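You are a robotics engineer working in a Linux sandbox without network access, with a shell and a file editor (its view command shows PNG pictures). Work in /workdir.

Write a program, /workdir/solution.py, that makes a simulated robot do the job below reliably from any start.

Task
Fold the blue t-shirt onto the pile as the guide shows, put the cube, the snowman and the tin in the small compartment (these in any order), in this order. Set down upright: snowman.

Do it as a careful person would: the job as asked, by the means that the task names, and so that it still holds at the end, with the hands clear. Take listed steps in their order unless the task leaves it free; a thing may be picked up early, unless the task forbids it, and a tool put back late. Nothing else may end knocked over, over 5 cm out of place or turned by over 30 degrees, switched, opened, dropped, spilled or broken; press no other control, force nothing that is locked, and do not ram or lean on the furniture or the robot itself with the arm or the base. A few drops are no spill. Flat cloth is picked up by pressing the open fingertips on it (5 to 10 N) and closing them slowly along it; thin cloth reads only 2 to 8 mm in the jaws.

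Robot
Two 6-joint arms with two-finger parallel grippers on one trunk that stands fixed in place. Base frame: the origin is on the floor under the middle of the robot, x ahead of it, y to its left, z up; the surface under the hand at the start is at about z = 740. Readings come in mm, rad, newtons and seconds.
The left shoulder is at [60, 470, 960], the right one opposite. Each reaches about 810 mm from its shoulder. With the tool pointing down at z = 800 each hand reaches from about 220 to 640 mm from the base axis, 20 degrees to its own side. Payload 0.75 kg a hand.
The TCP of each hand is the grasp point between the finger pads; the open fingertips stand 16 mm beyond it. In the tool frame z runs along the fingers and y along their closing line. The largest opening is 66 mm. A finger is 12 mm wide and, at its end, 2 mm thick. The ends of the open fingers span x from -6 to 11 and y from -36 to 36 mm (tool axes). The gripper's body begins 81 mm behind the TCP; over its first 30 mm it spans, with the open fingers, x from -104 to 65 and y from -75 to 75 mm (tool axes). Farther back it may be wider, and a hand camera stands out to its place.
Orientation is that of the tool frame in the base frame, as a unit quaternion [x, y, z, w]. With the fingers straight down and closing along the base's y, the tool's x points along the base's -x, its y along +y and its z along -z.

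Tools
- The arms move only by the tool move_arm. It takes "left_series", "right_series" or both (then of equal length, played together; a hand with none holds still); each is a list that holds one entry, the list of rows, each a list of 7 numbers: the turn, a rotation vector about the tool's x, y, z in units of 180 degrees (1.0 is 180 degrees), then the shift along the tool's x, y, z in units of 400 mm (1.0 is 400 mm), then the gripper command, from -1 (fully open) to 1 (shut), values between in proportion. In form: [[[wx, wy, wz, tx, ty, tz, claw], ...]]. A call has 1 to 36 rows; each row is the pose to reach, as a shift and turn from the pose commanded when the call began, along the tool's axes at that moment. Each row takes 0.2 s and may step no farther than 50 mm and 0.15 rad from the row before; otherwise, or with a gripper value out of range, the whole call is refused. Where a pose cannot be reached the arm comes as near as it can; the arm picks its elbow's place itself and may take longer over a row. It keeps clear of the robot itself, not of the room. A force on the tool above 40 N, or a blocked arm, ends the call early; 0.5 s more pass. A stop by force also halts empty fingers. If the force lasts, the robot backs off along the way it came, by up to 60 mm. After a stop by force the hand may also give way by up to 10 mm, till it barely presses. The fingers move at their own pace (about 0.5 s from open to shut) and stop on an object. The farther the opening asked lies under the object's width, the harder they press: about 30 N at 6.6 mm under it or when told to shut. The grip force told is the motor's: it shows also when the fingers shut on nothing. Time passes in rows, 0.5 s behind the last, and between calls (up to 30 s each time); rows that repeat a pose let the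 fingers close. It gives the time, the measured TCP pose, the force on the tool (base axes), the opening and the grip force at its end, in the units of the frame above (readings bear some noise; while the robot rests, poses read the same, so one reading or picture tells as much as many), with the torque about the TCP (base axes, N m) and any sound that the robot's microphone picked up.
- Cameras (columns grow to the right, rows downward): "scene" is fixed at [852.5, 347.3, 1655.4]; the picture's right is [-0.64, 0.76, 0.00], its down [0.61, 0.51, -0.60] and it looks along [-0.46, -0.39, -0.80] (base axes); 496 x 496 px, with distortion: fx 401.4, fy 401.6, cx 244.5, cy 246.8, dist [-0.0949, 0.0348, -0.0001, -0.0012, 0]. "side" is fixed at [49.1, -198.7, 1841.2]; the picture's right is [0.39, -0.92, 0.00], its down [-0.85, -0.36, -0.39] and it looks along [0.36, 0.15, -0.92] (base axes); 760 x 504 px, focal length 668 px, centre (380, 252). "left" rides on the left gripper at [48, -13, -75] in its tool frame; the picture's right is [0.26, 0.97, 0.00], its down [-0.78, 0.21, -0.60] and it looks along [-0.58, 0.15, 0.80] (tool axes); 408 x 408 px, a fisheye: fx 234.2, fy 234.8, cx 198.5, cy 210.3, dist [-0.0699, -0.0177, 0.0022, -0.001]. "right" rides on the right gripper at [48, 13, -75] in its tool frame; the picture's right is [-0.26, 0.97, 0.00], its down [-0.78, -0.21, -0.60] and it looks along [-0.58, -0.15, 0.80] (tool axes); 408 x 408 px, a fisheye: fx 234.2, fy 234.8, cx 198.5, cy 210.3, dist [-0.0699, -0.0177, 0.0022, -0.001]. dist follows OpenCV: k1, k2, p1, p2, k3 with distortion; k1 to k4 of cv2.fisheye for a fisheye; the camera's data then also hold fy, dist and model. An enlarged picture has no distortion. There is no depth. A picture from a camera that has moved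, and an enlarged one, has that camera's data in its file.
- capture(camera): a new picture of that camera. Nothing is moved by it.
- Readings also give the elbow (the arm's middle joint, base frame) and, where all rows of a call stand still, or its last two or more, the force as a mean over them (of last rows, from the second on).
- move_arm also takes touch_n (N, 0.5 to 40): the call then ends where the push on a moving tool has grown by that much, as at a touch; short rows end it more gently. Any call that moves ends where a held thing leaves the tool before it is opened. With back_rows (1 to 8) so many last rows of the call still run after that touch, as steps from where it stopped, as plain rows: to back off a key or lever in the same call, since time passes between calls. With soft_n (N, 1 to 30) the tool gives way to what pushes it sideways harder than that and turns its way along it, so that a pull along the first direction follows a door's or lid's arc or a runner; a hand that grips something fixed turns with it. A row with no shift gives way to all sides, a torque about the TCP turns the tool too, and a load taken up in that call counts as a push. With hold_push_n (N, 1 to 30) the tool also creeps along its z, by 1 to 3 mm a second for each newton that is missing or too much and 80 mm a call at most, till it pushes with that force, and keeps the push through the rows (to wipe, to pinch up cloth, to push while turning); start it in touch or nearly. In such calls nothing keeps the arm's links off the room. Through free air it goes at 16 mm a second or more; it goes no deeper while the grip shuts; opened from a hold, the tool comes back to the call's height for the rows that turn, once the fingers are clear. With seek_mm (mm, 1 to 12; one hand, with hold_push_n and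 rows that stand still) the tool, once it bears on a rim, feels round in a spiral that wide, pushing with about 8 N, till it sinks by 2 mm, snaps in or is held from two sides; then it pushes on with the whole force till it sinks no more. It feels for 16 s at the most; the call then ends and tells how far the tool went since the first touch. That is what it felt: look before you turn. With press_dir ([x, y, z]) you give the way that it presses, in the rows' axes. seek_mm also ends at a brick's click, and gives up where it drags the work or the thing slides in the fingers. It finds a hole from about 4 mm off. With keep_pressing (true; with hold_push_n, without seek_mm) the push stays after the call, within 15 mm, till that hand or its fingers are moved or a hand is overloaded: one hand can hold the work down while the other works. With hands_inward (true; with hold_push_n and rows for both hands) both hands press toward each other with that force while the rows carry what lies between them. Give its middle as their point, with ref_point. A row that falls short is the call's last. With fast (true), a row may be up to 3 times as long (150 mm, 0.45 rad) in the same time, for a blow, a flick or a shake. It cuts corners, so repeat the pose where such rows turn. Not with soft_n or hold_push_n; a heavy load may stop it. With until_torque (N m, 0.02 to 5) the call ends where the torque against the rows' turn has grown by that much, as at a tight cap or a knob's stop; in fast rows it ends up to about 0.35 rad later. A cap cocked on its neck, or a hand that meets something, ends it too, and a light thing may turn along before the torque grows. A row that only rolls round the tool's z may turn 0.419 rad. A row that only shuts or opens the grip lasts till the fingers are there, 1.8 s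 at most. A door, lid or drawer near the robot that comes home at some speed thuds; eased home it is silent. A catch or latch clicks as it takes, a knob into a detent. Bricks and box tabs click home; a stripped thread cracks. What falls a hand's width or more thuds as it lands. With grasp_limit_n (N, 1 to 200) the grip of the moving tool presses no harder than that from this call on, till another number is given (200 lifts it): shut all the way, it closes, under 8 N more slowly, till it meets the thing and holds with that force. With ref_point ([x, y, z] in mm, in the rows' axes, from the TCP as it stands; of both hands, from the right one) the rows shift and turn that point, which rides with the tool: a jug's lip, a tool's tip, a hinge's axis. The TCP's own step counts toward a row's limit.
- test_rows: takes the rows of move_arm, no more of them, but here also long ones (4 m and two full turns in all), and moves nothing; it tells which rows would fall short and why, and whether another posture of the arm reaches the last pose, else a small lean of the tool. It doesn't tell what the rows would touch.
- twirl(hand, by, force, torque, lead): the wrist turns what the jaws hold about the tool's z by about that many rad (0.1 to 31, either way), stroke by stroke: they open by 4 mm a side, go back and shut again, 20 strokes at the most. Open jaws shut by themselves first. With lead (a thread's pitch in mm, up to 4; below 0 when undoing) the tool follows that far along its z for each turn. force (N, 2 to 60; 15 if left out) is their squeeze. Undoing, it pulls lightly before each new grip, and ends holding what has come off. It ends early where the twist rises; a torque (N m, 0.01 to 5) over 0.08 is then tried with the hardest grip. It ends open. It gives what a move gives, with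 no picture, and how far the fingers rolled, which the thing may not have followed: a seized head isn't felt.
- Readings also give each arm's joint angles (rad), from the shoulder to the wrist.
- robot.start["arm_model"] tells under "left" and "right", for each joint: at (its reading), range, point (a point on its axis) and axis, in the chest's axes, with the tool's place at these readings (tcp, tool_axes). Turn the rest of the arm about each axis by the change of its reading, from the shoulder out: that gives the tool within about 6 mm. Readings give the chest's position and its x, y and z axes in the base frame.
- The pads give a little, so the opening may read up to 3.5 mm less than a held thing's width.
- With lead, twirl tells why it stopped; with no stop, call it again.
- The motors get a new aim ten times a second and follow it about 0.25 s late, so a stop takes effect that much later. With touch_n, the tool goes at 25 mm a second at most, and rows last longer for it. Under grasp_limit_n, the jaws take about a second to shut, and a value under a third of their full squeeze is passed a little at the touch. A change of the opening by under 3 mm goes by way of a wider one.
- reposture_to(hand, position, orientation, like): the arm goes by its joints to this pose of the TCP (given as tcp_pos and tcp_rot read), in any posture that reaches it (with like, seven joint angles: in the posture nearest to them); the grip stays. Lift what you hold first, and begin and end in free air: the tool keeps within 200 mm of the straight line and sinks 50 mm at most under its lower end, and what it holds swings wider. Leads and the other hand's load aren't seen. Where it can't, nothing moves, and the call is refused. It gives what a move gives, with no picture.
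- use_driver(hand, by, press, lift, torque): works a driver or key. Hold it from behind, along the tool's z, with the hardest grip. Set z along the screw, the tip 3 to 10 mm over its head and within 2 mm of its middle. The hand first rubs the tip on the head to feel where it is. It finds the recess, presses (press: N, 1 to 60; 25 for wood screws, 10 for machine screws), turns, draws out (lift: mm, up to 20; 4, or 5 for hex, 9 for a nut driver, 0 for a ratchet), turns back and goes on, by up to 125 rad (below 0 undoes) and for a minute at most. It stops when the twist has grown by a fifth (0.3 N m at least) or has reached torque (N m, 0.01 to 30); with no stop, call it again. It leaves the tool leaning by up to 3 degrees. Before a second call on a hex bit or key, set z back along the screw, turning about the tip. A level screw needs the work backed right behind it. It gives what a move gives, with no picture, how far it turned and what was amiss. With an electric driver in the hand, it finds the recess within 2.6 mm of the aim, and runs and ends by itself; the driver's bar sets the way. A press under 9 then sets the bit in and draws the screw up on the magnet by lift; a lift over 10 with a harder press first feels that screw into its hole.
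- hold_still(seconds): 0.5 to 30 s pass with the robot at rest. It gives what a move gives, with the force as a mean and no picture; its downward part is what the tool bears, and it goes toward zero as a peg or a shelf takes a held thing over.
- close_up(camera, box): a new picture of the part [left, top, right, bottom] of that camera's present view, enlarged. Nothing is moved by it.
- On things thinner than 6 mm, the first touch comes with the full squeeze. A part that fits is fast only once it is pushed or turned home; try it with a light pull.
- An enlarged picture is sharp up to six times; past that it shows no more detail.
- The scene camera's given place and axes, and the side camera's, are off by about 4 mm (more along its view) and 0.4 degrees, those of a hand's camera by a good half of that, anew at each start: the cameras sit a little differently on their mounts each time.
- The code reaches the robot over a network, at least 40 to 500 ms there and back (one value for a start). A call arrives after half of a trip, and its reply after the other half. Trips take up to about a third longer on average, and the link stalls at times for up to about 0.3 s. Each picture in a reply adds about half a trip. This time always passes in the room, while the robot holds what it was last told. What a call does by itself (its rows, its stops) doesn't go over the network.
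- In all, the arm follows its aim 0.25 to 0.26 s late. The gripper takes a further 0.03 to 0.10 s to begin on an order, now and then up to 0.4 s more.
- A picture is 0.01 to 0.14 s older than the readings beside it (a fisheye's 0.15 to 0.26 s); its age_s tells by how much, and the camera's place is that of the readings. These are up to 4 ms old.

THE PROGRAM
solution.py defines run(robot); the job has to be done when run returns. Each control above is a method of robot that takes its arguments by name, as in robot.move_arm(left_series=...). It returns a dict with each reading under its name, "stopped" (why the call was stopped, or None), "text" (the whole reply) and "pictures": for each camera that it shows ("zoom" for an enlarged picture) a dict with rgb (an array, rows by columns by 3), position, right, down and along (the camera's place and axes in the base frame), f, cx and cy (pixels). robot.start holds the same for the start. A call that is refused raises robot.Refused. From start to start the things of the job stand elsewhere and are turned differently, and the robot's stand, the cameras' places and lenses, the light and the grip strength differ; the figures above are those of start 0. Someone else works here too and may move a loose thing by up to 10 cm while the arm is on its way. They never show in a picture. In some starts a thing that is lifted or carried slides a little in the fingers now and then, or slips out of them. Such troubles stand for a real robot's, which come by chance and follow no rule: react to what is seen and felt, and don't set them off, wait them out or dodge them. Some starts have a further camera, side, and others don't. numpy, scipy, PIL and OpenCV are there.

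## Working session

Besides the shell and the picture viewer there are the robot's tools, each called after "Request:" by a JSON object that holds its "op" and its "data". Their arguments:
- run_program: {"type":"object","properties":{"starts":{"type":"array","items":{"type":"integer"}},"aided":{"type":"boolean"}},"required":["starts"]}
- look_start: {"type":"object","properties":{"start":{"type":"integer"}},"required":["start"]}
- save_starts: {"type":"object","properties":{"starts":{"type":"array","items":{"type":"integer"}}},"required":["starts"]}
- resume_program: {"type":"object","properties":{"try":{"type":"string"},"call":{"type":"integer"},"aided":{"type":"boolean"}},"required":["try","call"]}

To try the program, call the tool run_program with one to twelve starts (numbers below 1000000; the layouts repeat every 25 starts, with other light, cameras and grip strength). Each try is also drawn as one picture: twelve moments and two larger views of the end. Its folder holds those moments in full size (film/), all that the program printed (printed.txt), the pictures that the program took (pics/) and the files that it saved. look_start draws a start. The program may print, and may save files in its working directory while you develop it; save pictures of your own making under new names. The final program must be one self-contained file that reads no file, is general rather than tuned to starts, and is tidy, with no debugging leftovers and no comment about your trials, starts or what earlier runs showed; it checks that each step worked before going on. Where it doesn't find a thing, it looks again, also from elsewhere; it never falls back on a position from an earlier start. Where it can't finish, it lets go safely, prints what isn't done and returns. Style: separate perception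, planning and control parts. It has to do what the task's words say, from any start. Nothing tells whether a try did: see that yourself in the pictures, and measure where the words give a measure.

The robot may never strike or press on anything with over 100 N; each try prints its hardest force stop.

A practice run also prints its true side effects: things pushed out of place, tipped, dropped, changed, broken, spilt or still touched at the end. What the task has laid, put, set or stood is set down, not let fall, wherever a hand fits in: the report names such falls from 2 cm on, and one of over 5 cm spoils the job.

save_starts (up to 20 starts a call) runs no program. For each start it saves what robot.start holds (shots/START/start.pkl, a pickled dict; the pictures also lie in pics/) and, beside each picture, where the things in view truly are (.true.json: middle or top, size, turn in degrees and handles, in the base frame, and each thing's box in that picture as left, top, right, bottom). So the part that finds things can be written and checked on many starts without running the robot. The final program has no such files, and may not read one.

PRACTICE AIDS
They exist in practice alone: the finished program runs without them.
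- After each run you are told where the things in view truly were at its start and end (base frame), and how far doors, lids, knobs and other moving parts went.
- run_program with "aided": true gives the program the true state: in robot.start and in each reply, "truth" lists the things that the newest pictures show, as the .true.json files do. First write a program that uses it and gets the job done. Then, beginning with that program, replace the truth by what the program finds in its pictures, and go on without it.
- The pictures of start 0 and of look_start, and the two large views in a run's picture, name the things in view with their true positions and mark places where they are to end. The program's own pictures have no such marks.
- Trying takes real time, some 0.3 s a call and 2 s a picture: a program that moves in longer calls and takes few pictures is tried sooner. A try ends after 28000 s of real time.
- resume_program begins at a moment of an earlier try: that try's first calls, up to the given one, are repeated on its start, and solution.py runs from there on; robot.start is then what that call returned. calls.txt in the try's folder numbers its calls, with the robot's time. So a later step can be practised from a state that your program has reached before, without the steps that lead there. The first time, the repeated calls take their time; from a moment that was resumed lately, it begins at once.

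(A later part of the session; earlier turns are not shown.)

```bash
cd /workdir; cat src/b_calib.py src/c_cloth.py src/e_plan0.py src/g_setup.py
```

```text
# ======================================================================================================================
# Perception: the table's grain, and where the hands truly are
# ======================================================================================================================

def grow(mask, radius):
    """The mask grown by a radius in pixels, or shrunk by a negative one."""
    size = 2 * int(round(abs(radius))) + 1
    disc = cv2.getStructuringElement(cv2.MORPH_ELLIPSE, (size, size))
    return (cv2.dilate if radius > 0 else cv2.erode)(mask.astype(np.uint8), disc) > 0


def tints(image, blur=1.0):
    """Per pixel: the logarithms of red over green, of green over blue and of green."""
    logs = np.log(cv2.GaussianBlur(image.astype(np.float32), (0, 0), blur) + 3)
    return np.stack([logs[..., 0] - logs[..., 1], logs[..., 1] - logs[..., 2], logs[..., 1]], -1)


def wood_tint(tint, seen):
    warm = seen & (tint[..., 0] > 0.03) & (tint[..., 1] > 0.08) & (tint[..., 2] > 3.9)
    return np.median(tint[warm][::7], axis=0) if warm.sum() > 100 else np.array([0.15, 0.28, 5.0])


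def wood_mask(image, seen):
    tint = tints(image, 1.5)
    off = tint - wood_tint(tint, seen)
    return seen & (np.abs(off[..., 0]) < 0.07) & (np.abs(off[..., 1]) < 0.11) & (off[..., 2] > -0.55)


def grain(image, seen):
    """The fine pattern of the bare wood in a top view, and where the wood is bare."""
    bare = grow(wood_mask(image, seen), -3)
    weight = bare.astype(np.float32)
    grey = np.log(image.astype(np.float32).sum(-1) + 15) * weight
    fine, coarse = [cv2.GaussianBlur(grey, (0, 0), s) / (cv2.GaussianBlur(weight, (0, 0), s) + 1e-6) for s in (1, 4.5)]
    return np.clip(fine - coarse, -0.03, 0.03) * weight, bare


class TableMap:
    """The table's grain as the scene camera shows it. A hand's picture of it tells where that hand is."""

    def __init__(self):
        self.grid = Grid((150, 850), (-650, 750))
        self.pattern = np.zeros(self.grid.shape, np.float32)
        self.known = np.zeros(self.grid.shape, bool)

    def add(self, pictures):
        pattern, bare = grain(*self.grid.view(pictures, TABLE))
        fresh = bare & ~self.known
        self.pattern[fresh] = pattern[fresh]
        self.known |= bare

    def matches(self, picture, search, half):
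        """Table points where the picture puts a patch of grain, and where the map has that patch."""
        low = np.maximum(picture.position[:2].round() - 260, self.grid.xy(self.grid.shape[::-1]))
        high = np.minimum(picture.position[:2].round() + 260, self.grid.corner)
        grid = Grid((low[0], high[0]), (low[1], high[1]))
        left, top = self.grid.pixels(grid.corner).astype(int)
        window = np.s_[top:top + grid.shape[0], left:left + grid.shape[1]]
        reference, known = self.pattern[window], self.known[window]
        image, seen = grid.view([picture], TABLE)
        offset = grid.points(TABLE) - picture.position
        pattern, bare = grain(image, seen & (np.hypot(offset[..., 0], offset[..., 1]) < -1.25 * offset[..., 2]))
        pairs, reach = [], half + search
        for i in range(reach, grid.shape[0] - reach, 14):
            for j in range(reach, grid.shape[1] - reach, 14):
                patch = np.s_[i - half:i + half, j - half:j + half]
                if not bare[i, j] or bare[patch].mean() < 0.9 or known[patch].mean() < 0.8:
                    continue
                score = cv2.matchTemplate(reference[i - reach:i + reach, j - reach:j + reach], pattern[patch],
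                                          cv2.TM_CCOEFF_NORMED)
                a, b = np.unravel_index(score.argmax(), score.shape)
                if score[a, b] > 0.35 and 0 < a < 2 * search and 0 < b < 2 * search:
                    fine = [0.5 * (s[0] - s[2]) / (s[0] - 2 * s[1] + s[2] - 1e-9)
                            for s in (score[a, b - 1:b + 2], score[a - 1:a + 2, b])]
                    pairs.append([(j, i), (j + b - search + fine[0], i + a - search + fine[1])])
        pairs = grid.xy(np.array(pairs).reshape(-1, 2, 2))
        return pairs[:, 0], pairs[:, 1]

    def locate(self, picture, searches):
        """Corrects the picture's pose. Gives rays in the camera's axes with the table points they show, or None."""
        for search in searches:
            shown, true = self.matches(picture, search, 22 if search > 6 else 18)
            if len(shown) < 15:
                return None
            _, agree = cv2.findHomography(shown, true, cv2.RANSAC, 3.0 if search > 6 else 2.0)
            if agree is None or agree.sum() < 12:
                return None
            agree = agree[:, 0] > 0
            rays = unit(np.c_[shown[agree], np.full(agree.sum(), TABLE)] - picture.position) @ picture.axes
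            true = true[agree]

            def misfit(x):
                miss = table_miss(picture.position + x[:3], turn(x[3:]) @ picture.axes, rays, true)
                return np.r_[miss.ravel(), x[:3] / 30, x[3:] / 0.15]

            x = least_squares(misfit, np.zeros(6), loss="soft_l1", f_scale=0.5, x_scale=[1] * 3 + [0.005] * 3).x
            picture.position, picture.axes = picture.position + x[:3], turn(x[3:]) @ picture.axes
        return (rays, true) if agree.sum() >= 30 and agree.mean() > 0.75 else None


def table_miss(position, axes, rays, points):
    """By how much a camera's rays miss their table points."""
    rays = rays @ np.swapaxes(axes, -1, -2)
    position = position[..., None, :]
    return (position + rays * (TABLE - position[..., 2:]) / rays[..., 2:])[..., :2] - points


class Calibration:
    """From an arm's joint readings to its true pose: joint offsets, sag, and the mounts of the arm and its camera."""

    SPREAD = np.array([0.04, 0.015, 0.015, 0.08, 0.04, 0.06, 0.002, 0.004, 0.01,
                       8, 8, 5, 0.007, 0.007, 0.007, 2.5, 2.5, 2.5, 0.004, 0.004, 0.004])
    PIVOT = np.array([400.0, 0.0, TABLE])
    SAMPLES = 40

    def __init__(self, chain, q, picture):
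        self.chain = chain
        tip, rot = chain.forward(q)[:2]
        self.camera_place, self.camera_axes = (picture.position - tip) @ rot, rot.T @ picture.axes
        self.x = np.zeros(len(self.SPREAD))
        self.sightings = []

    def offsets(self, q, x):
        return x[:6] + self.chain.weight_torques(q) * np.array([0, x[6], x[7], 0, x[8], 0])

    def pose(self, q, x=None):
        x = self.x if x is None else x
        tip, rot = self.chain.forward(q + self.offsets(q, x))[:2]
        mount = turn(x[12:15])
        return self.PIVOT + x[9:12] + (tip - self.PIVOT) @ mount.T, mount @ rot

    def camera(self, q, x=None):
        x = self.x if x is None else x
        tip, rot = self.pose(q, x)
        return tip + rot @ (self.camera_place + x[15:18]), rot @ turn(x[18:21]) @ self.camera_axes

    def readings(self, position, rotation, near):
        """The joint readings, close to `near`, at which the hand truly has this pose."""
        mount = turn(self.x[12:15])
        position = self.PIVOT + (position - self.PIVOT - self.x[9:12]) @ mount
        true = self.chain.inverse(position, mount.T @ rotation, near + self.x[:6])
        return true - self.offsets(true - self.x[:6], self.x)

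    def learn(self, q, rays, points):
        pick = np.linspace(0, len(rays) - 1, self.SAMPLES).astype(int)
        self.sightings.append((q, rays[pick], points[pick]))
        qs, rays, points = [np.array(column) for column in zip(*self.sightings)]

        def misfit(y):
            miss = table_miss(*self.camera(qs, y * self.SPREAD), rays, points)
            return np.r_[0.4 * miss.ravel(), y]

        fit = least_squares(misfit, self.x / self.SPREAD, loss="soft_l1", max_nfev=12)
        self.x = fit.x * self.SPREAD


# ======================================================================================================================
# Perception: cloth
# ======================================================================================================================

def colour_masks(picture):
    """Channels that tell how far each pixel is the blue shirt, the pile, and the robot."""
    tint = tints(picture.rgb, 0.8)
    wood = wood_tint(tint, np.ones(tint.shape[:2], bool))
    red, yellow, light = np.moveaxis(tint - wood, -1, 0)
    cool = red < -0.35
    blue = cool & (yellow < -0.36)
    pile = (cool & ~blue) | (red > 0.55)
    dark = (light < -1.1) & ~cool & ~pile
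    return np.dstack([blue, pile, dark]).astype(np.uint8) * 255


def largest(mask):
    count, labels, stats, _ = cv2.connectedComponentsWithStats(mask.astype(np.uint8))
    return labels == 1 + stats[1:, cv2.CC_STAT_AREA].argmax() if count > 1 else mask


def footprint(grid, views, z, channel=0):
    """Where every view that sees the level z shows this colour."""
    shown, denied = np.zeros(grid.shape, bool), np.zeros(grid.shape, bool)
    points = grid.points(z)
    for picture in [picture for view in views for picture in view]:
        masks, seen = picture.sample(points, colour_masks(picture))
        inside = masks[..., channel] > 127
        shown |= seen & inside
        denied |= seen & ~inside & ~grow(masks[..., 2] > 127, 2)
    return shown & ~denied


# ======================================================================================================================
# Planning: postures
# ======================================================================================================================

MAX_STRETCH = 585.0


def bearing(chain, position):
    """The heading from an arm's shoulder to a point."""
    return heading(np.asarray(position)[:2] - chain.shoulder[:2])


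def posture_guess(chain, position, rotation):
    """Joint angles with the elbow up, near those for this pose."""
    toward, sense = bearing(chain, position), chain.axes[0, 2]
    yaw = heading(-left_of(rotation[:2, 1]))
    return np.array([sense * np.radians(toward), 0.3, 1.6, 0.0, 1.1, -sense * np.radians(wrap(yaw - toward))])


def hidden_share(chain, q, eye, points):
    """The share of the points that an arm in this posture hides from the eye."""
    tip, rot, _, joints = chain.forward(q)
    body = tip - 125 * rot[:, 2]
    parts = [(joints[0] - 60 * UP, joints[1], 70), (joints[1], joints[2], 55), (joints[2], joints[4], 55),
             (joints[4], body, 70), (body, body - 50 * rot[:, 0], 90), (body, tip, 45)]
    rays = unit(points - eye)
    hidden = np.zeros(len(points), bool)
    for a, b, radius in parts:
        offsets = np.linspace(a, b, 8) - eye
        hidden |= ((offsets ** 2).sum(1) - (rays @ offsets.T) ** 2 < radius ** 2).any(1)
    return hidden.mean()


def rest_pose(chain, hand, eye, points):
    """A pose beside the work from which the arm hides the least of these points."""
    bearings = (0, 30, 60, 90, 115) if hand == "left" else (0, 20, 40)
    options = []
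    for toward in bearings:
        for radius, z in ((250, 940), (430, 920)):
            position = at(chain.shoulder[:2] + radius * direction(toward), z)
            q = chain.inverse(position, tool(toward), posture_guess(chain, position, tool(toward)))
            options.append((hidden_share(chain, q, eye, points) + abs(toward) * 2e-4, position, tool(toward)))
    return min(options, key=lambda option: option[0])[1:]


def reachable(chain, position, rotation):
    return chain.stretch(np.asarray(position, float), rotation) < MAX_STRETCH


def leaned(chain, position, rotation, most=45.0):
    """The rotation, pitched about its closing line just as far as the arm needs to reach the position."""
    options = [rotation @ turn([0, np.radians(sense * lean), 0]) for lean in np.arange(0, most + 1, 2.5)
               for sense in (-1, 1)]
    fitting = [option for option in options if reachable(chain, position, option)]
    return fitting[0] if fitting else min(options, key=lambda option: chain.stretch(np.asarray(position), option))


def view_pose(chain, target, height, closest=150.0):
    """A pose from which the hand's camera looks down on the target, past the fingers, as steeply as it can."""
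    toward = bearing(chain, target)
    for back in np.arange(closest, 600, 10.0):
        eye = at(np.asarray(target)[:2] - back * direction(toward), TABLE + height)
        rotation = tool(toward, np.degrees(np.arctan2(back, height)) - 5)
        position = eye - rotation @ (48, 0, -91)
        if chain.stretch(position, rotation) < MAX_STRETCH - 15:
            break
    return position, rotation


def calibration_poses(chain, hand):
    """Varied poses low over the table, from which the hand's camera sees bare wood."""
    poses = []
    for x, y, z, twist, pitch in ((400, 230, 900, 0, 0), (320, 190, 880, -65, 0), (480, 170, 890, 10, 30),
                                  (430, 110, 880, 70, 0), (330, 0, 880, -40, 25), (470, 40, 890, 20, 35),
                                  (380, 90, 870, -70, 10), (520, 260, 890, 55, 15)):
        position = np.array([x, SIDE[hand] * y, z], float)
        rotation = tool(bearing(chain, position) + SIDE[hand] * twist, pitch)
        poses.append((position, leaned(chain, position, rotation)))
    return poses


# ======================================================================================================================
# The job: getting to know the table and the arms
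# ======================================================================================================================

def table_points(x_range, y_range, pitch):
    return Grid(x_range, y_range, pitch).points(TABLE).reshape(-1, 3)


def rest(rig, hand):
    """Takes a hand out of the scene camera's view of the work."""
    work = table_points((250, 700), (-550, 450), 40)
    rig.swing(hand, *rest_pose(rig.arms[hand].chain, hand, rig.scene.position, work))


def map_table(rig):
    for hand in HANDS:
        rest(rig, hand)
    pictures = rig.scene_pictures(table_points((180, 820), (-620, 680), 20), 110)
    rig.table.add(pictures)
    return pictures


def calibrate(rig, hand):
    """Shows the hand's camera the table from varied poses, and learns from that how the arm's readings are off."""
    arm = rig.arms[hand]
    poses = calibration_poses(arm.chain, hand)
    rig.swing(hand, poses[0][0] + 50 * UP, poses[0][1])
    for position, rotation in poses:
        rig.move(**{hand: Step(position, rotation)})
        rig.wait()
        first = len(arm.calibration.sightings) < 2
        sighting = rig.table.locate(rig.hand_picture(hand), (35, 12, 4) if first else (10, 4))
        if sighting:
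            arm.calibration.learn(arm.q, *sighting)
            arm.position, arm.rotation = arm.calibration.pose(arm.aim_q)
    if len(arm.calibration.sightings) < 4:
        raise Trouble(f"the {hand} hand's camera does not find its place over the table")


def hand_views(rig, hand, points, tiles=1):
    """Enlarged pictures from a hand at rest that cover these points as far as it sees them."""
    whole = rig.hand_cameras[hand]
    whole.position, whole.axes = rig.arms[hand].calibration.camera(rig.arms[hand].q)
    pixels = np.clip(whole.project(points), 8, np.array(whole.rgb.shape[1::-1]) - 8)
    low, high = pixels.min(0), pixels.max(0)
    edges = np.linspace(low[0], high[0], tiles + 1)
    return [rig.hand_picture(hand, [int(v) for v in (a - 3, low[1], b + 3, high[1])]) for a, b in zip(edges, edges[1:])]


def look_down(rig, centre, radius, height=420.0, hands=HANDS, tiles=2):
    """Both hands look down at a part of the table. Gives each one's pictures."""
    steps = {}
    for hand in hands:
        position, rotation = view_pose(rig.arms[hand].chain, centre, height, 170 if len(hands) > 1 else 0)
        steps[hand] = Step(position, rotation, OPEN)
    rig.move(**steps)
    rig.wait()
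    ring = np.array([at(centre[:2] + radius * direction(a), TABLE) for a in range(0, 360, 20)])
    return [hand_views(rig, hand, ring, tiles) for hand in hands]
```

```bash
cd /workdir; python3 dev/mont.py tmp/m.png 400 4 runs/008_start20/{a_pinched_scene,b_up_scene,c_180_scene,laid_scene,a_pinched_side,b_up_side,c_180_side,laid_side}.jpg runs/008_start3/{a_pinched_scene,b_up_scene,c_180_scene,laid_scene}.jpg; python3 dev/mont.py tmp/m2.png 800 2 runs/008_start{20,3,28,45,47,49,53,70,72,74}/top1.jpg; cat dev/mont.py
```

```text
import sys,cv2,glob,numpy as np,os
# usage: mont.py out cell cols files...
out,cell,cols=sys.argv[1],int(sys.argv[2]),int(sys.argv[3]); ims=[]
for f in sys.argv[4:]:
    im=cv2.imread(f); k=cell/max(im.shape[:2]); im=cv2.resize(im,None,fx=k,fy=k,interpolation=cv2.INTER_AREA if k<1 else cv2.INTER_CUBIC)
    c=np.zeros((cell,cell,3),np.uint8); c[:im.shape[0],:im.shape[1]]=im[:cell,:cell]
    p=f.split('/'); tag=(p[1].split('start')[-1]+':' if p[0]=='runs' else '')+os.path.basename(f)[:-4]
    cv2.putText(c,tag,(4,14),0,0.45,(0,255,255),1); ims.append(c)
while len(ims)%cols: ims.append(np.zeros_like(ims[0]))
cv2.imwrite(out,np.vstack([np.hstack(ims[i:i+cols]) for i in range(0,len(ims),cols)]))
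```

View /workdir/tmp/m.png

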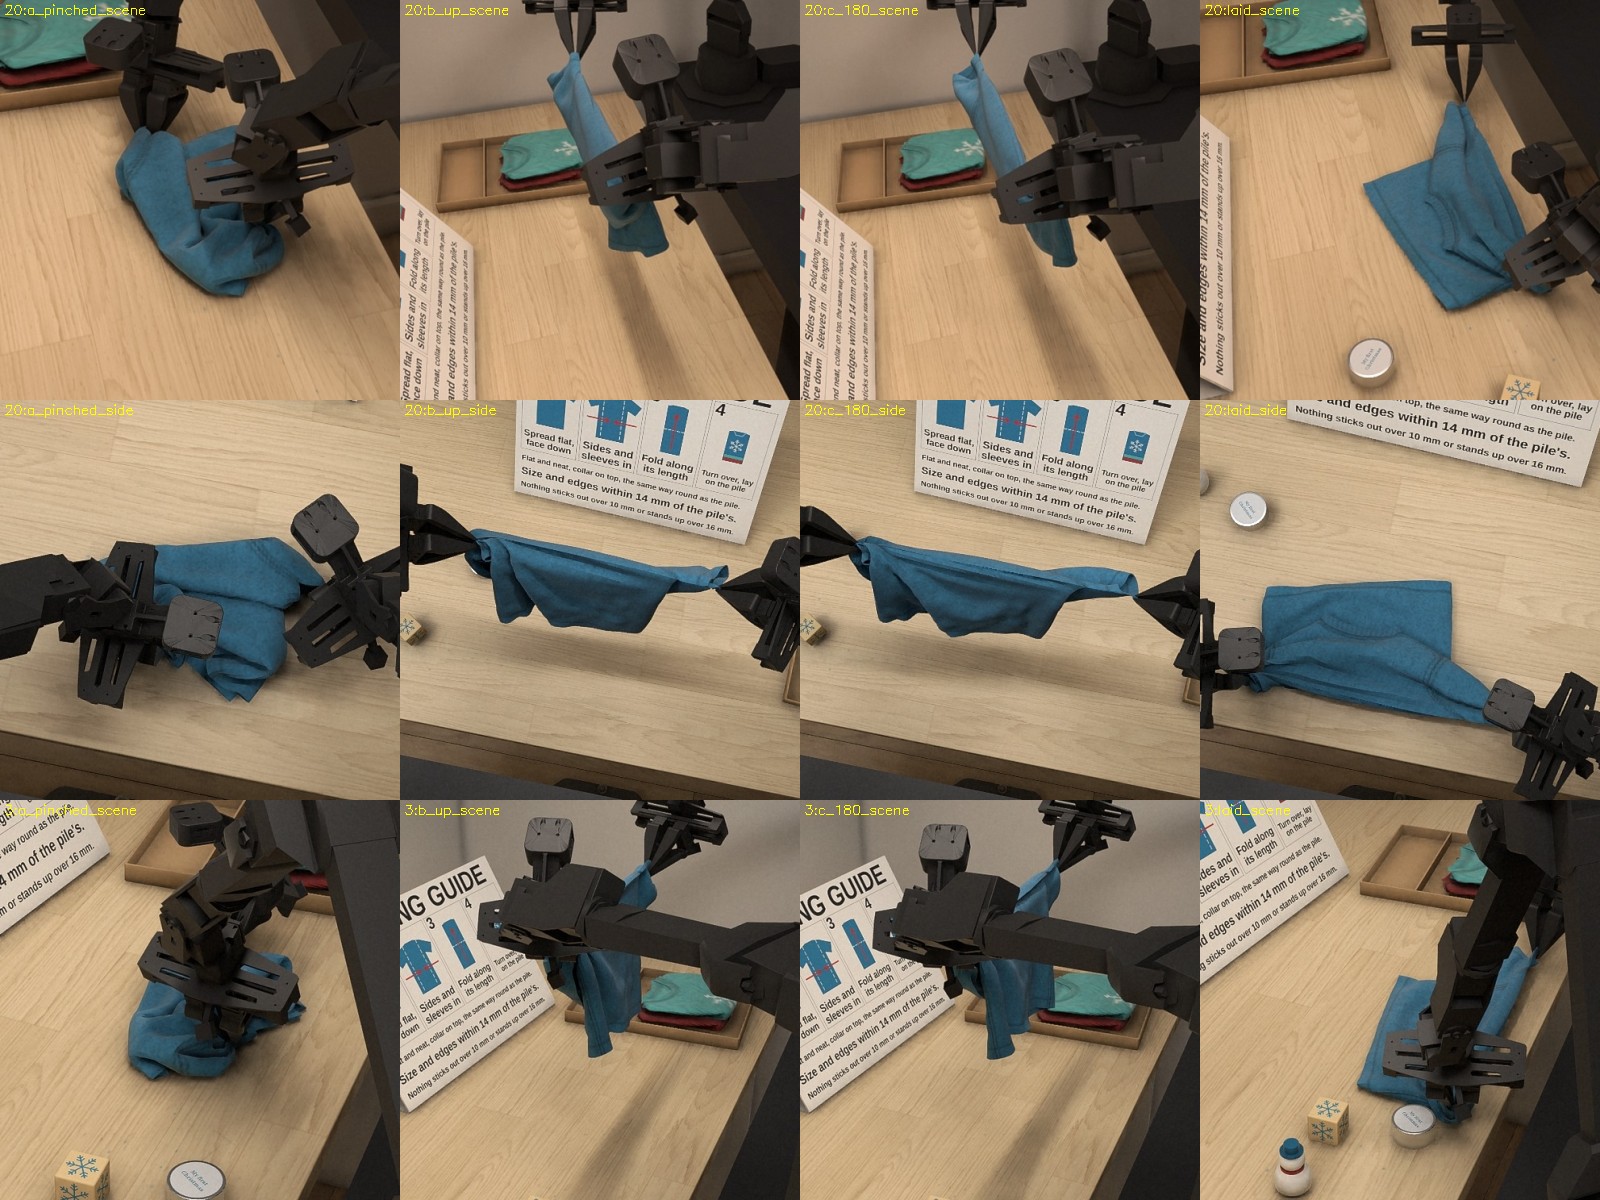

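View /workdir/tmp/m2.png

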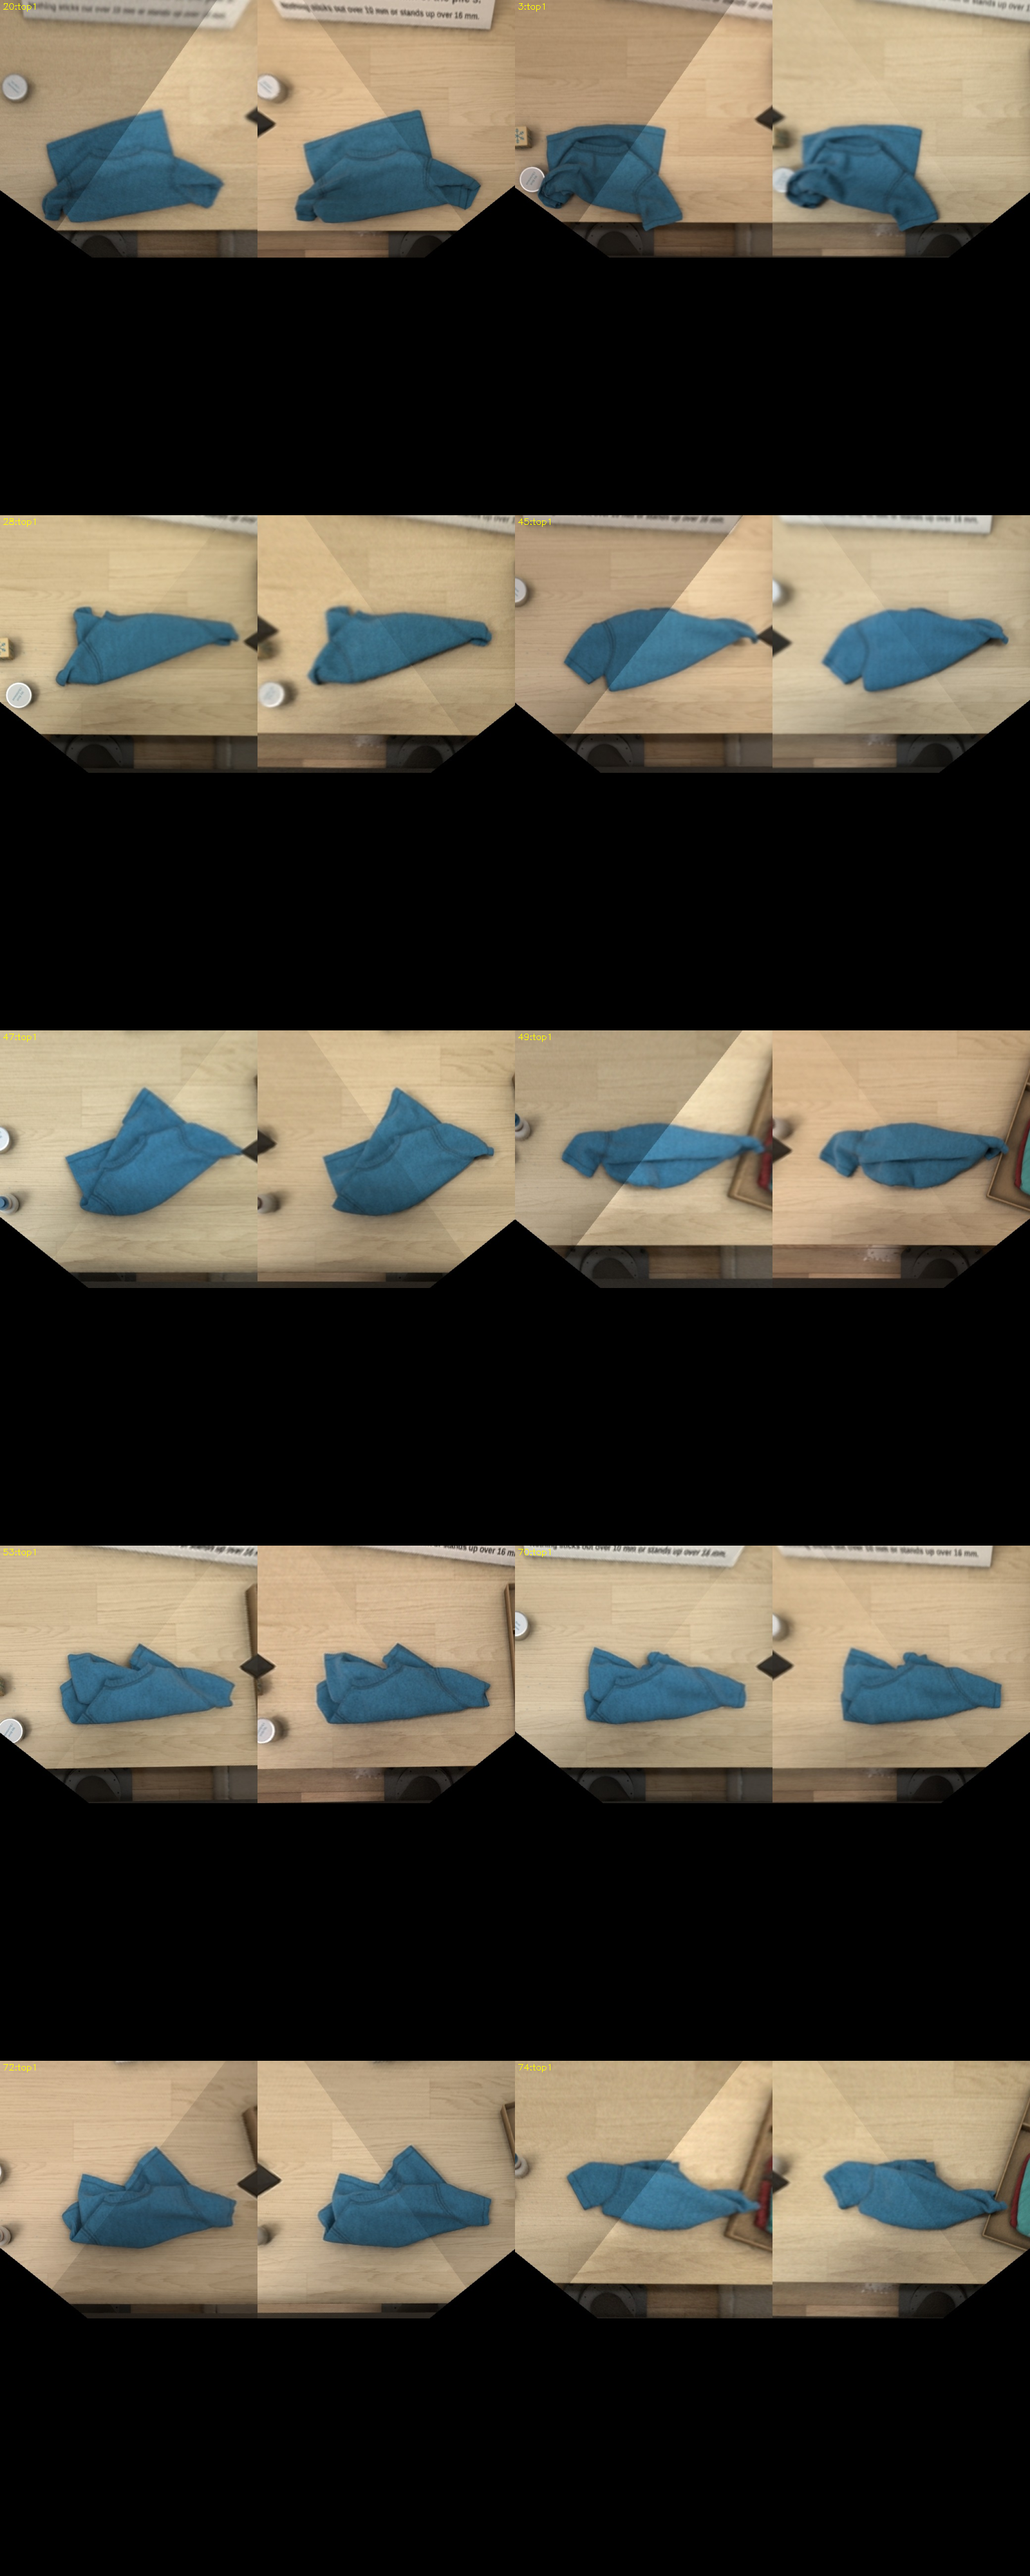

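```bash
cd /workdir
cat > dev/mont.py <<'E'
import sys,cv2,glob,numpy as np,os
# usage: mont.py out cell cols files...
out,cell,cols=sys.argv[1],int(sys.argv[2]),int(sys.argv[3]); ims=[]
for f in sys.argv[4:]:
    im=cv2.imread(f)
    if im is None: continue
    k=cell/im.shape[1]; im=cv2.resize(im,(cell,int(im.shape[0]*k)),interpolation=cv2.INTER_AREA if k<1 else cv2.INTER_CUBIC)
    p=f.split('/'); tag=(p[1].split('start')[-1]+':' if p[0]=='runs' else '')+os.path.basename(f)[:-4]
    cv2.putText(im,tag,(4,14),0,0.45,(0,0,0),3); cv2.putText(im,tag,(4,14),0,0.45,(0,255,255),1); ims.append(im)
H=max(i.shape[0] for i in ims); ims=[np.vstack([i,np.zeros((H-i.shape[0],cell,3),np.uint8)]) for i in ims]
while len(ims)%cols: ims.append(np.zeros_like(ims[0]))
cv2.imwrite(out,np.vstack([np.hstack(ims[i:i+cols]) for i in range(0,len(ims),cols)]))
E
cat dev/t1.py; python3 - <<'E'
import pickle,numpy as np
s=pickle.load(open('/workdir/shots/3/start.pkl','rb'))
print(s.keys()); print(np.round(np.degrees(s['arm_model']['left']['range'])))
d=pickle.load(open('/workdir/runs/008_start20/top1.pkl','rb'))
for k,v in d['things'].items(): print(k,v)
print([ (p['rgb'].shape,p['focal']) for v in d['V'] for p in v])
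E
tail -8 runs/008_start20/calls.txt | cut -c1-200; ls cache
```

```text
import glob
for f in sorted(glob.glob('src/*.py'))+['dev/dbg.py']: exec(open(f).read())
def P_(d):
    p=Picture.__new__(Picture); p.__dict__.update(d); return p
dict_keys(['stopped', 'text', 'time_s', 'left_tcp_pos', 'left_tcp_rot', 'left_wrist_force', 'left_ft_torque', 'left_opening', 'left_grasp_force', 'left_joint angles', 'left_elbow', 'right_tcp_pos', 'right_tcp_rot', 'right_wrist_force', 'right_ft_torque', 'right_opening', 'right_grasp_force', 'right_joint angles', 'right_elbow', 'chest position', 'chest axes', 'pictures', 'arm_model'])
[[-175.  175.]
 [-104.   70.]
 [   0.    0.]
 [   2.  178.]
 [-175.  175.]
 [-105.  126.]
 [-175.  175.]]
blue baby t-shirt {'name': 'blue baby t-shirt', 'centre': [337.0, 39.0, 749.0], 'corners': [[261.0, 184.0, 742.0], [285.0, -150.0, 742.0], [478.0, -48.0, 742.0], [410.0, 183.0, 750.0]], 'top_z': 778.0, 'own_corners': [[475.0, -39.0, 742.0], [406.0, 186.0, 742.0], [271.0, 187.0, 743.0], [334.0, -157.0, 758.0]], 'lies_open': 0.56, 'neck': [395.0, 46.0, 746.0]}
cube {'name': 'cube', 'centre': [380.0, 339.0, 758.0], 'size': [36.0, 36.0, 36.0], 'yaw': -122.0, 'tilt': 0, 'foot_top_z': [740.0, 776.0]}
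small compartment {'name': 'small compartment', 'top': [647.0, -418.0, 744.0], 'size': [208.0, 82.0], 'yaw': -94.0}
snowman {'name': 'snowman', 'centre': [547.0, 331.0, 771.0], 'size': [40.0, 40.0, 62.0], 'yaw': 51.0, 'tilt': 0, 'foot_top_z': [740.0, 802.0]}
tin {'name': 'tin', 'centre': [518.0, 245.0, 752.0], 'size': [50.0, 50.0, 24.0], 'yaw': -132.0, 'tilt': 0, 'foot_top_z': [740.0, 764.0]}
folded teal baby t-shirt {'name': 'folded teal baby t-shirt', 'centre': [484.0, -412.0, 774.0], 'size': [163.0, 178.0, 20.0], 'yaw': -93.0, 'tilt': 0, 'foot_top_z': [764.0, 784.0]}
folded red baby t-shirt {'name': 'folded red baby t-shirt', 'centre': [493.0, -412.0, 754.0], 'size': [163.0, 178.0, 20.0], 'yaw': -96.0, 'tilt': 0, 'foot_top_z': [742.0, 766.0]}
brown gift hamper {'name': 'brown gift hamper', 'centre': [533.0, -410.0, 752.0], 'size': [220.0, 320.0, 24.0], 'yaw': -94.0, 'tilt': 0, 'foot_top_z': [740.0, 764.0]}
folding guide {'name': 'folding guide', 'centre': [750.0, 15.0, 873.0], 'size': [420.0, 193.0, 265.0], 'yaw': -93.0, 'tilt': 0, 'foot_top_z': [740.0, 1005.0]}
[((408, 408, 3), array([186.5, 186.5])), ((408, 408, 3), array([190.5, 190.5])), ((408, 408, 3), array([190.8, 190.8])), ((408, 408, 3), array([185.9, 185.9]))]
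97 156.0 s hold_still
98 156.3 s close_up
99 156.7 s close_up
100 157.2 s close_up
101 157.6 s close_up
102 160.7 s hold_still
103 163.4 s hold_still
104 166.2 s hold_still
20.pkl
22.pkl
24.pkl
28.pkl
3.pkl
45.pkl
47.pkl
49.pkl
53.pkl
70.pkl
72.pkl
74.pkl
```

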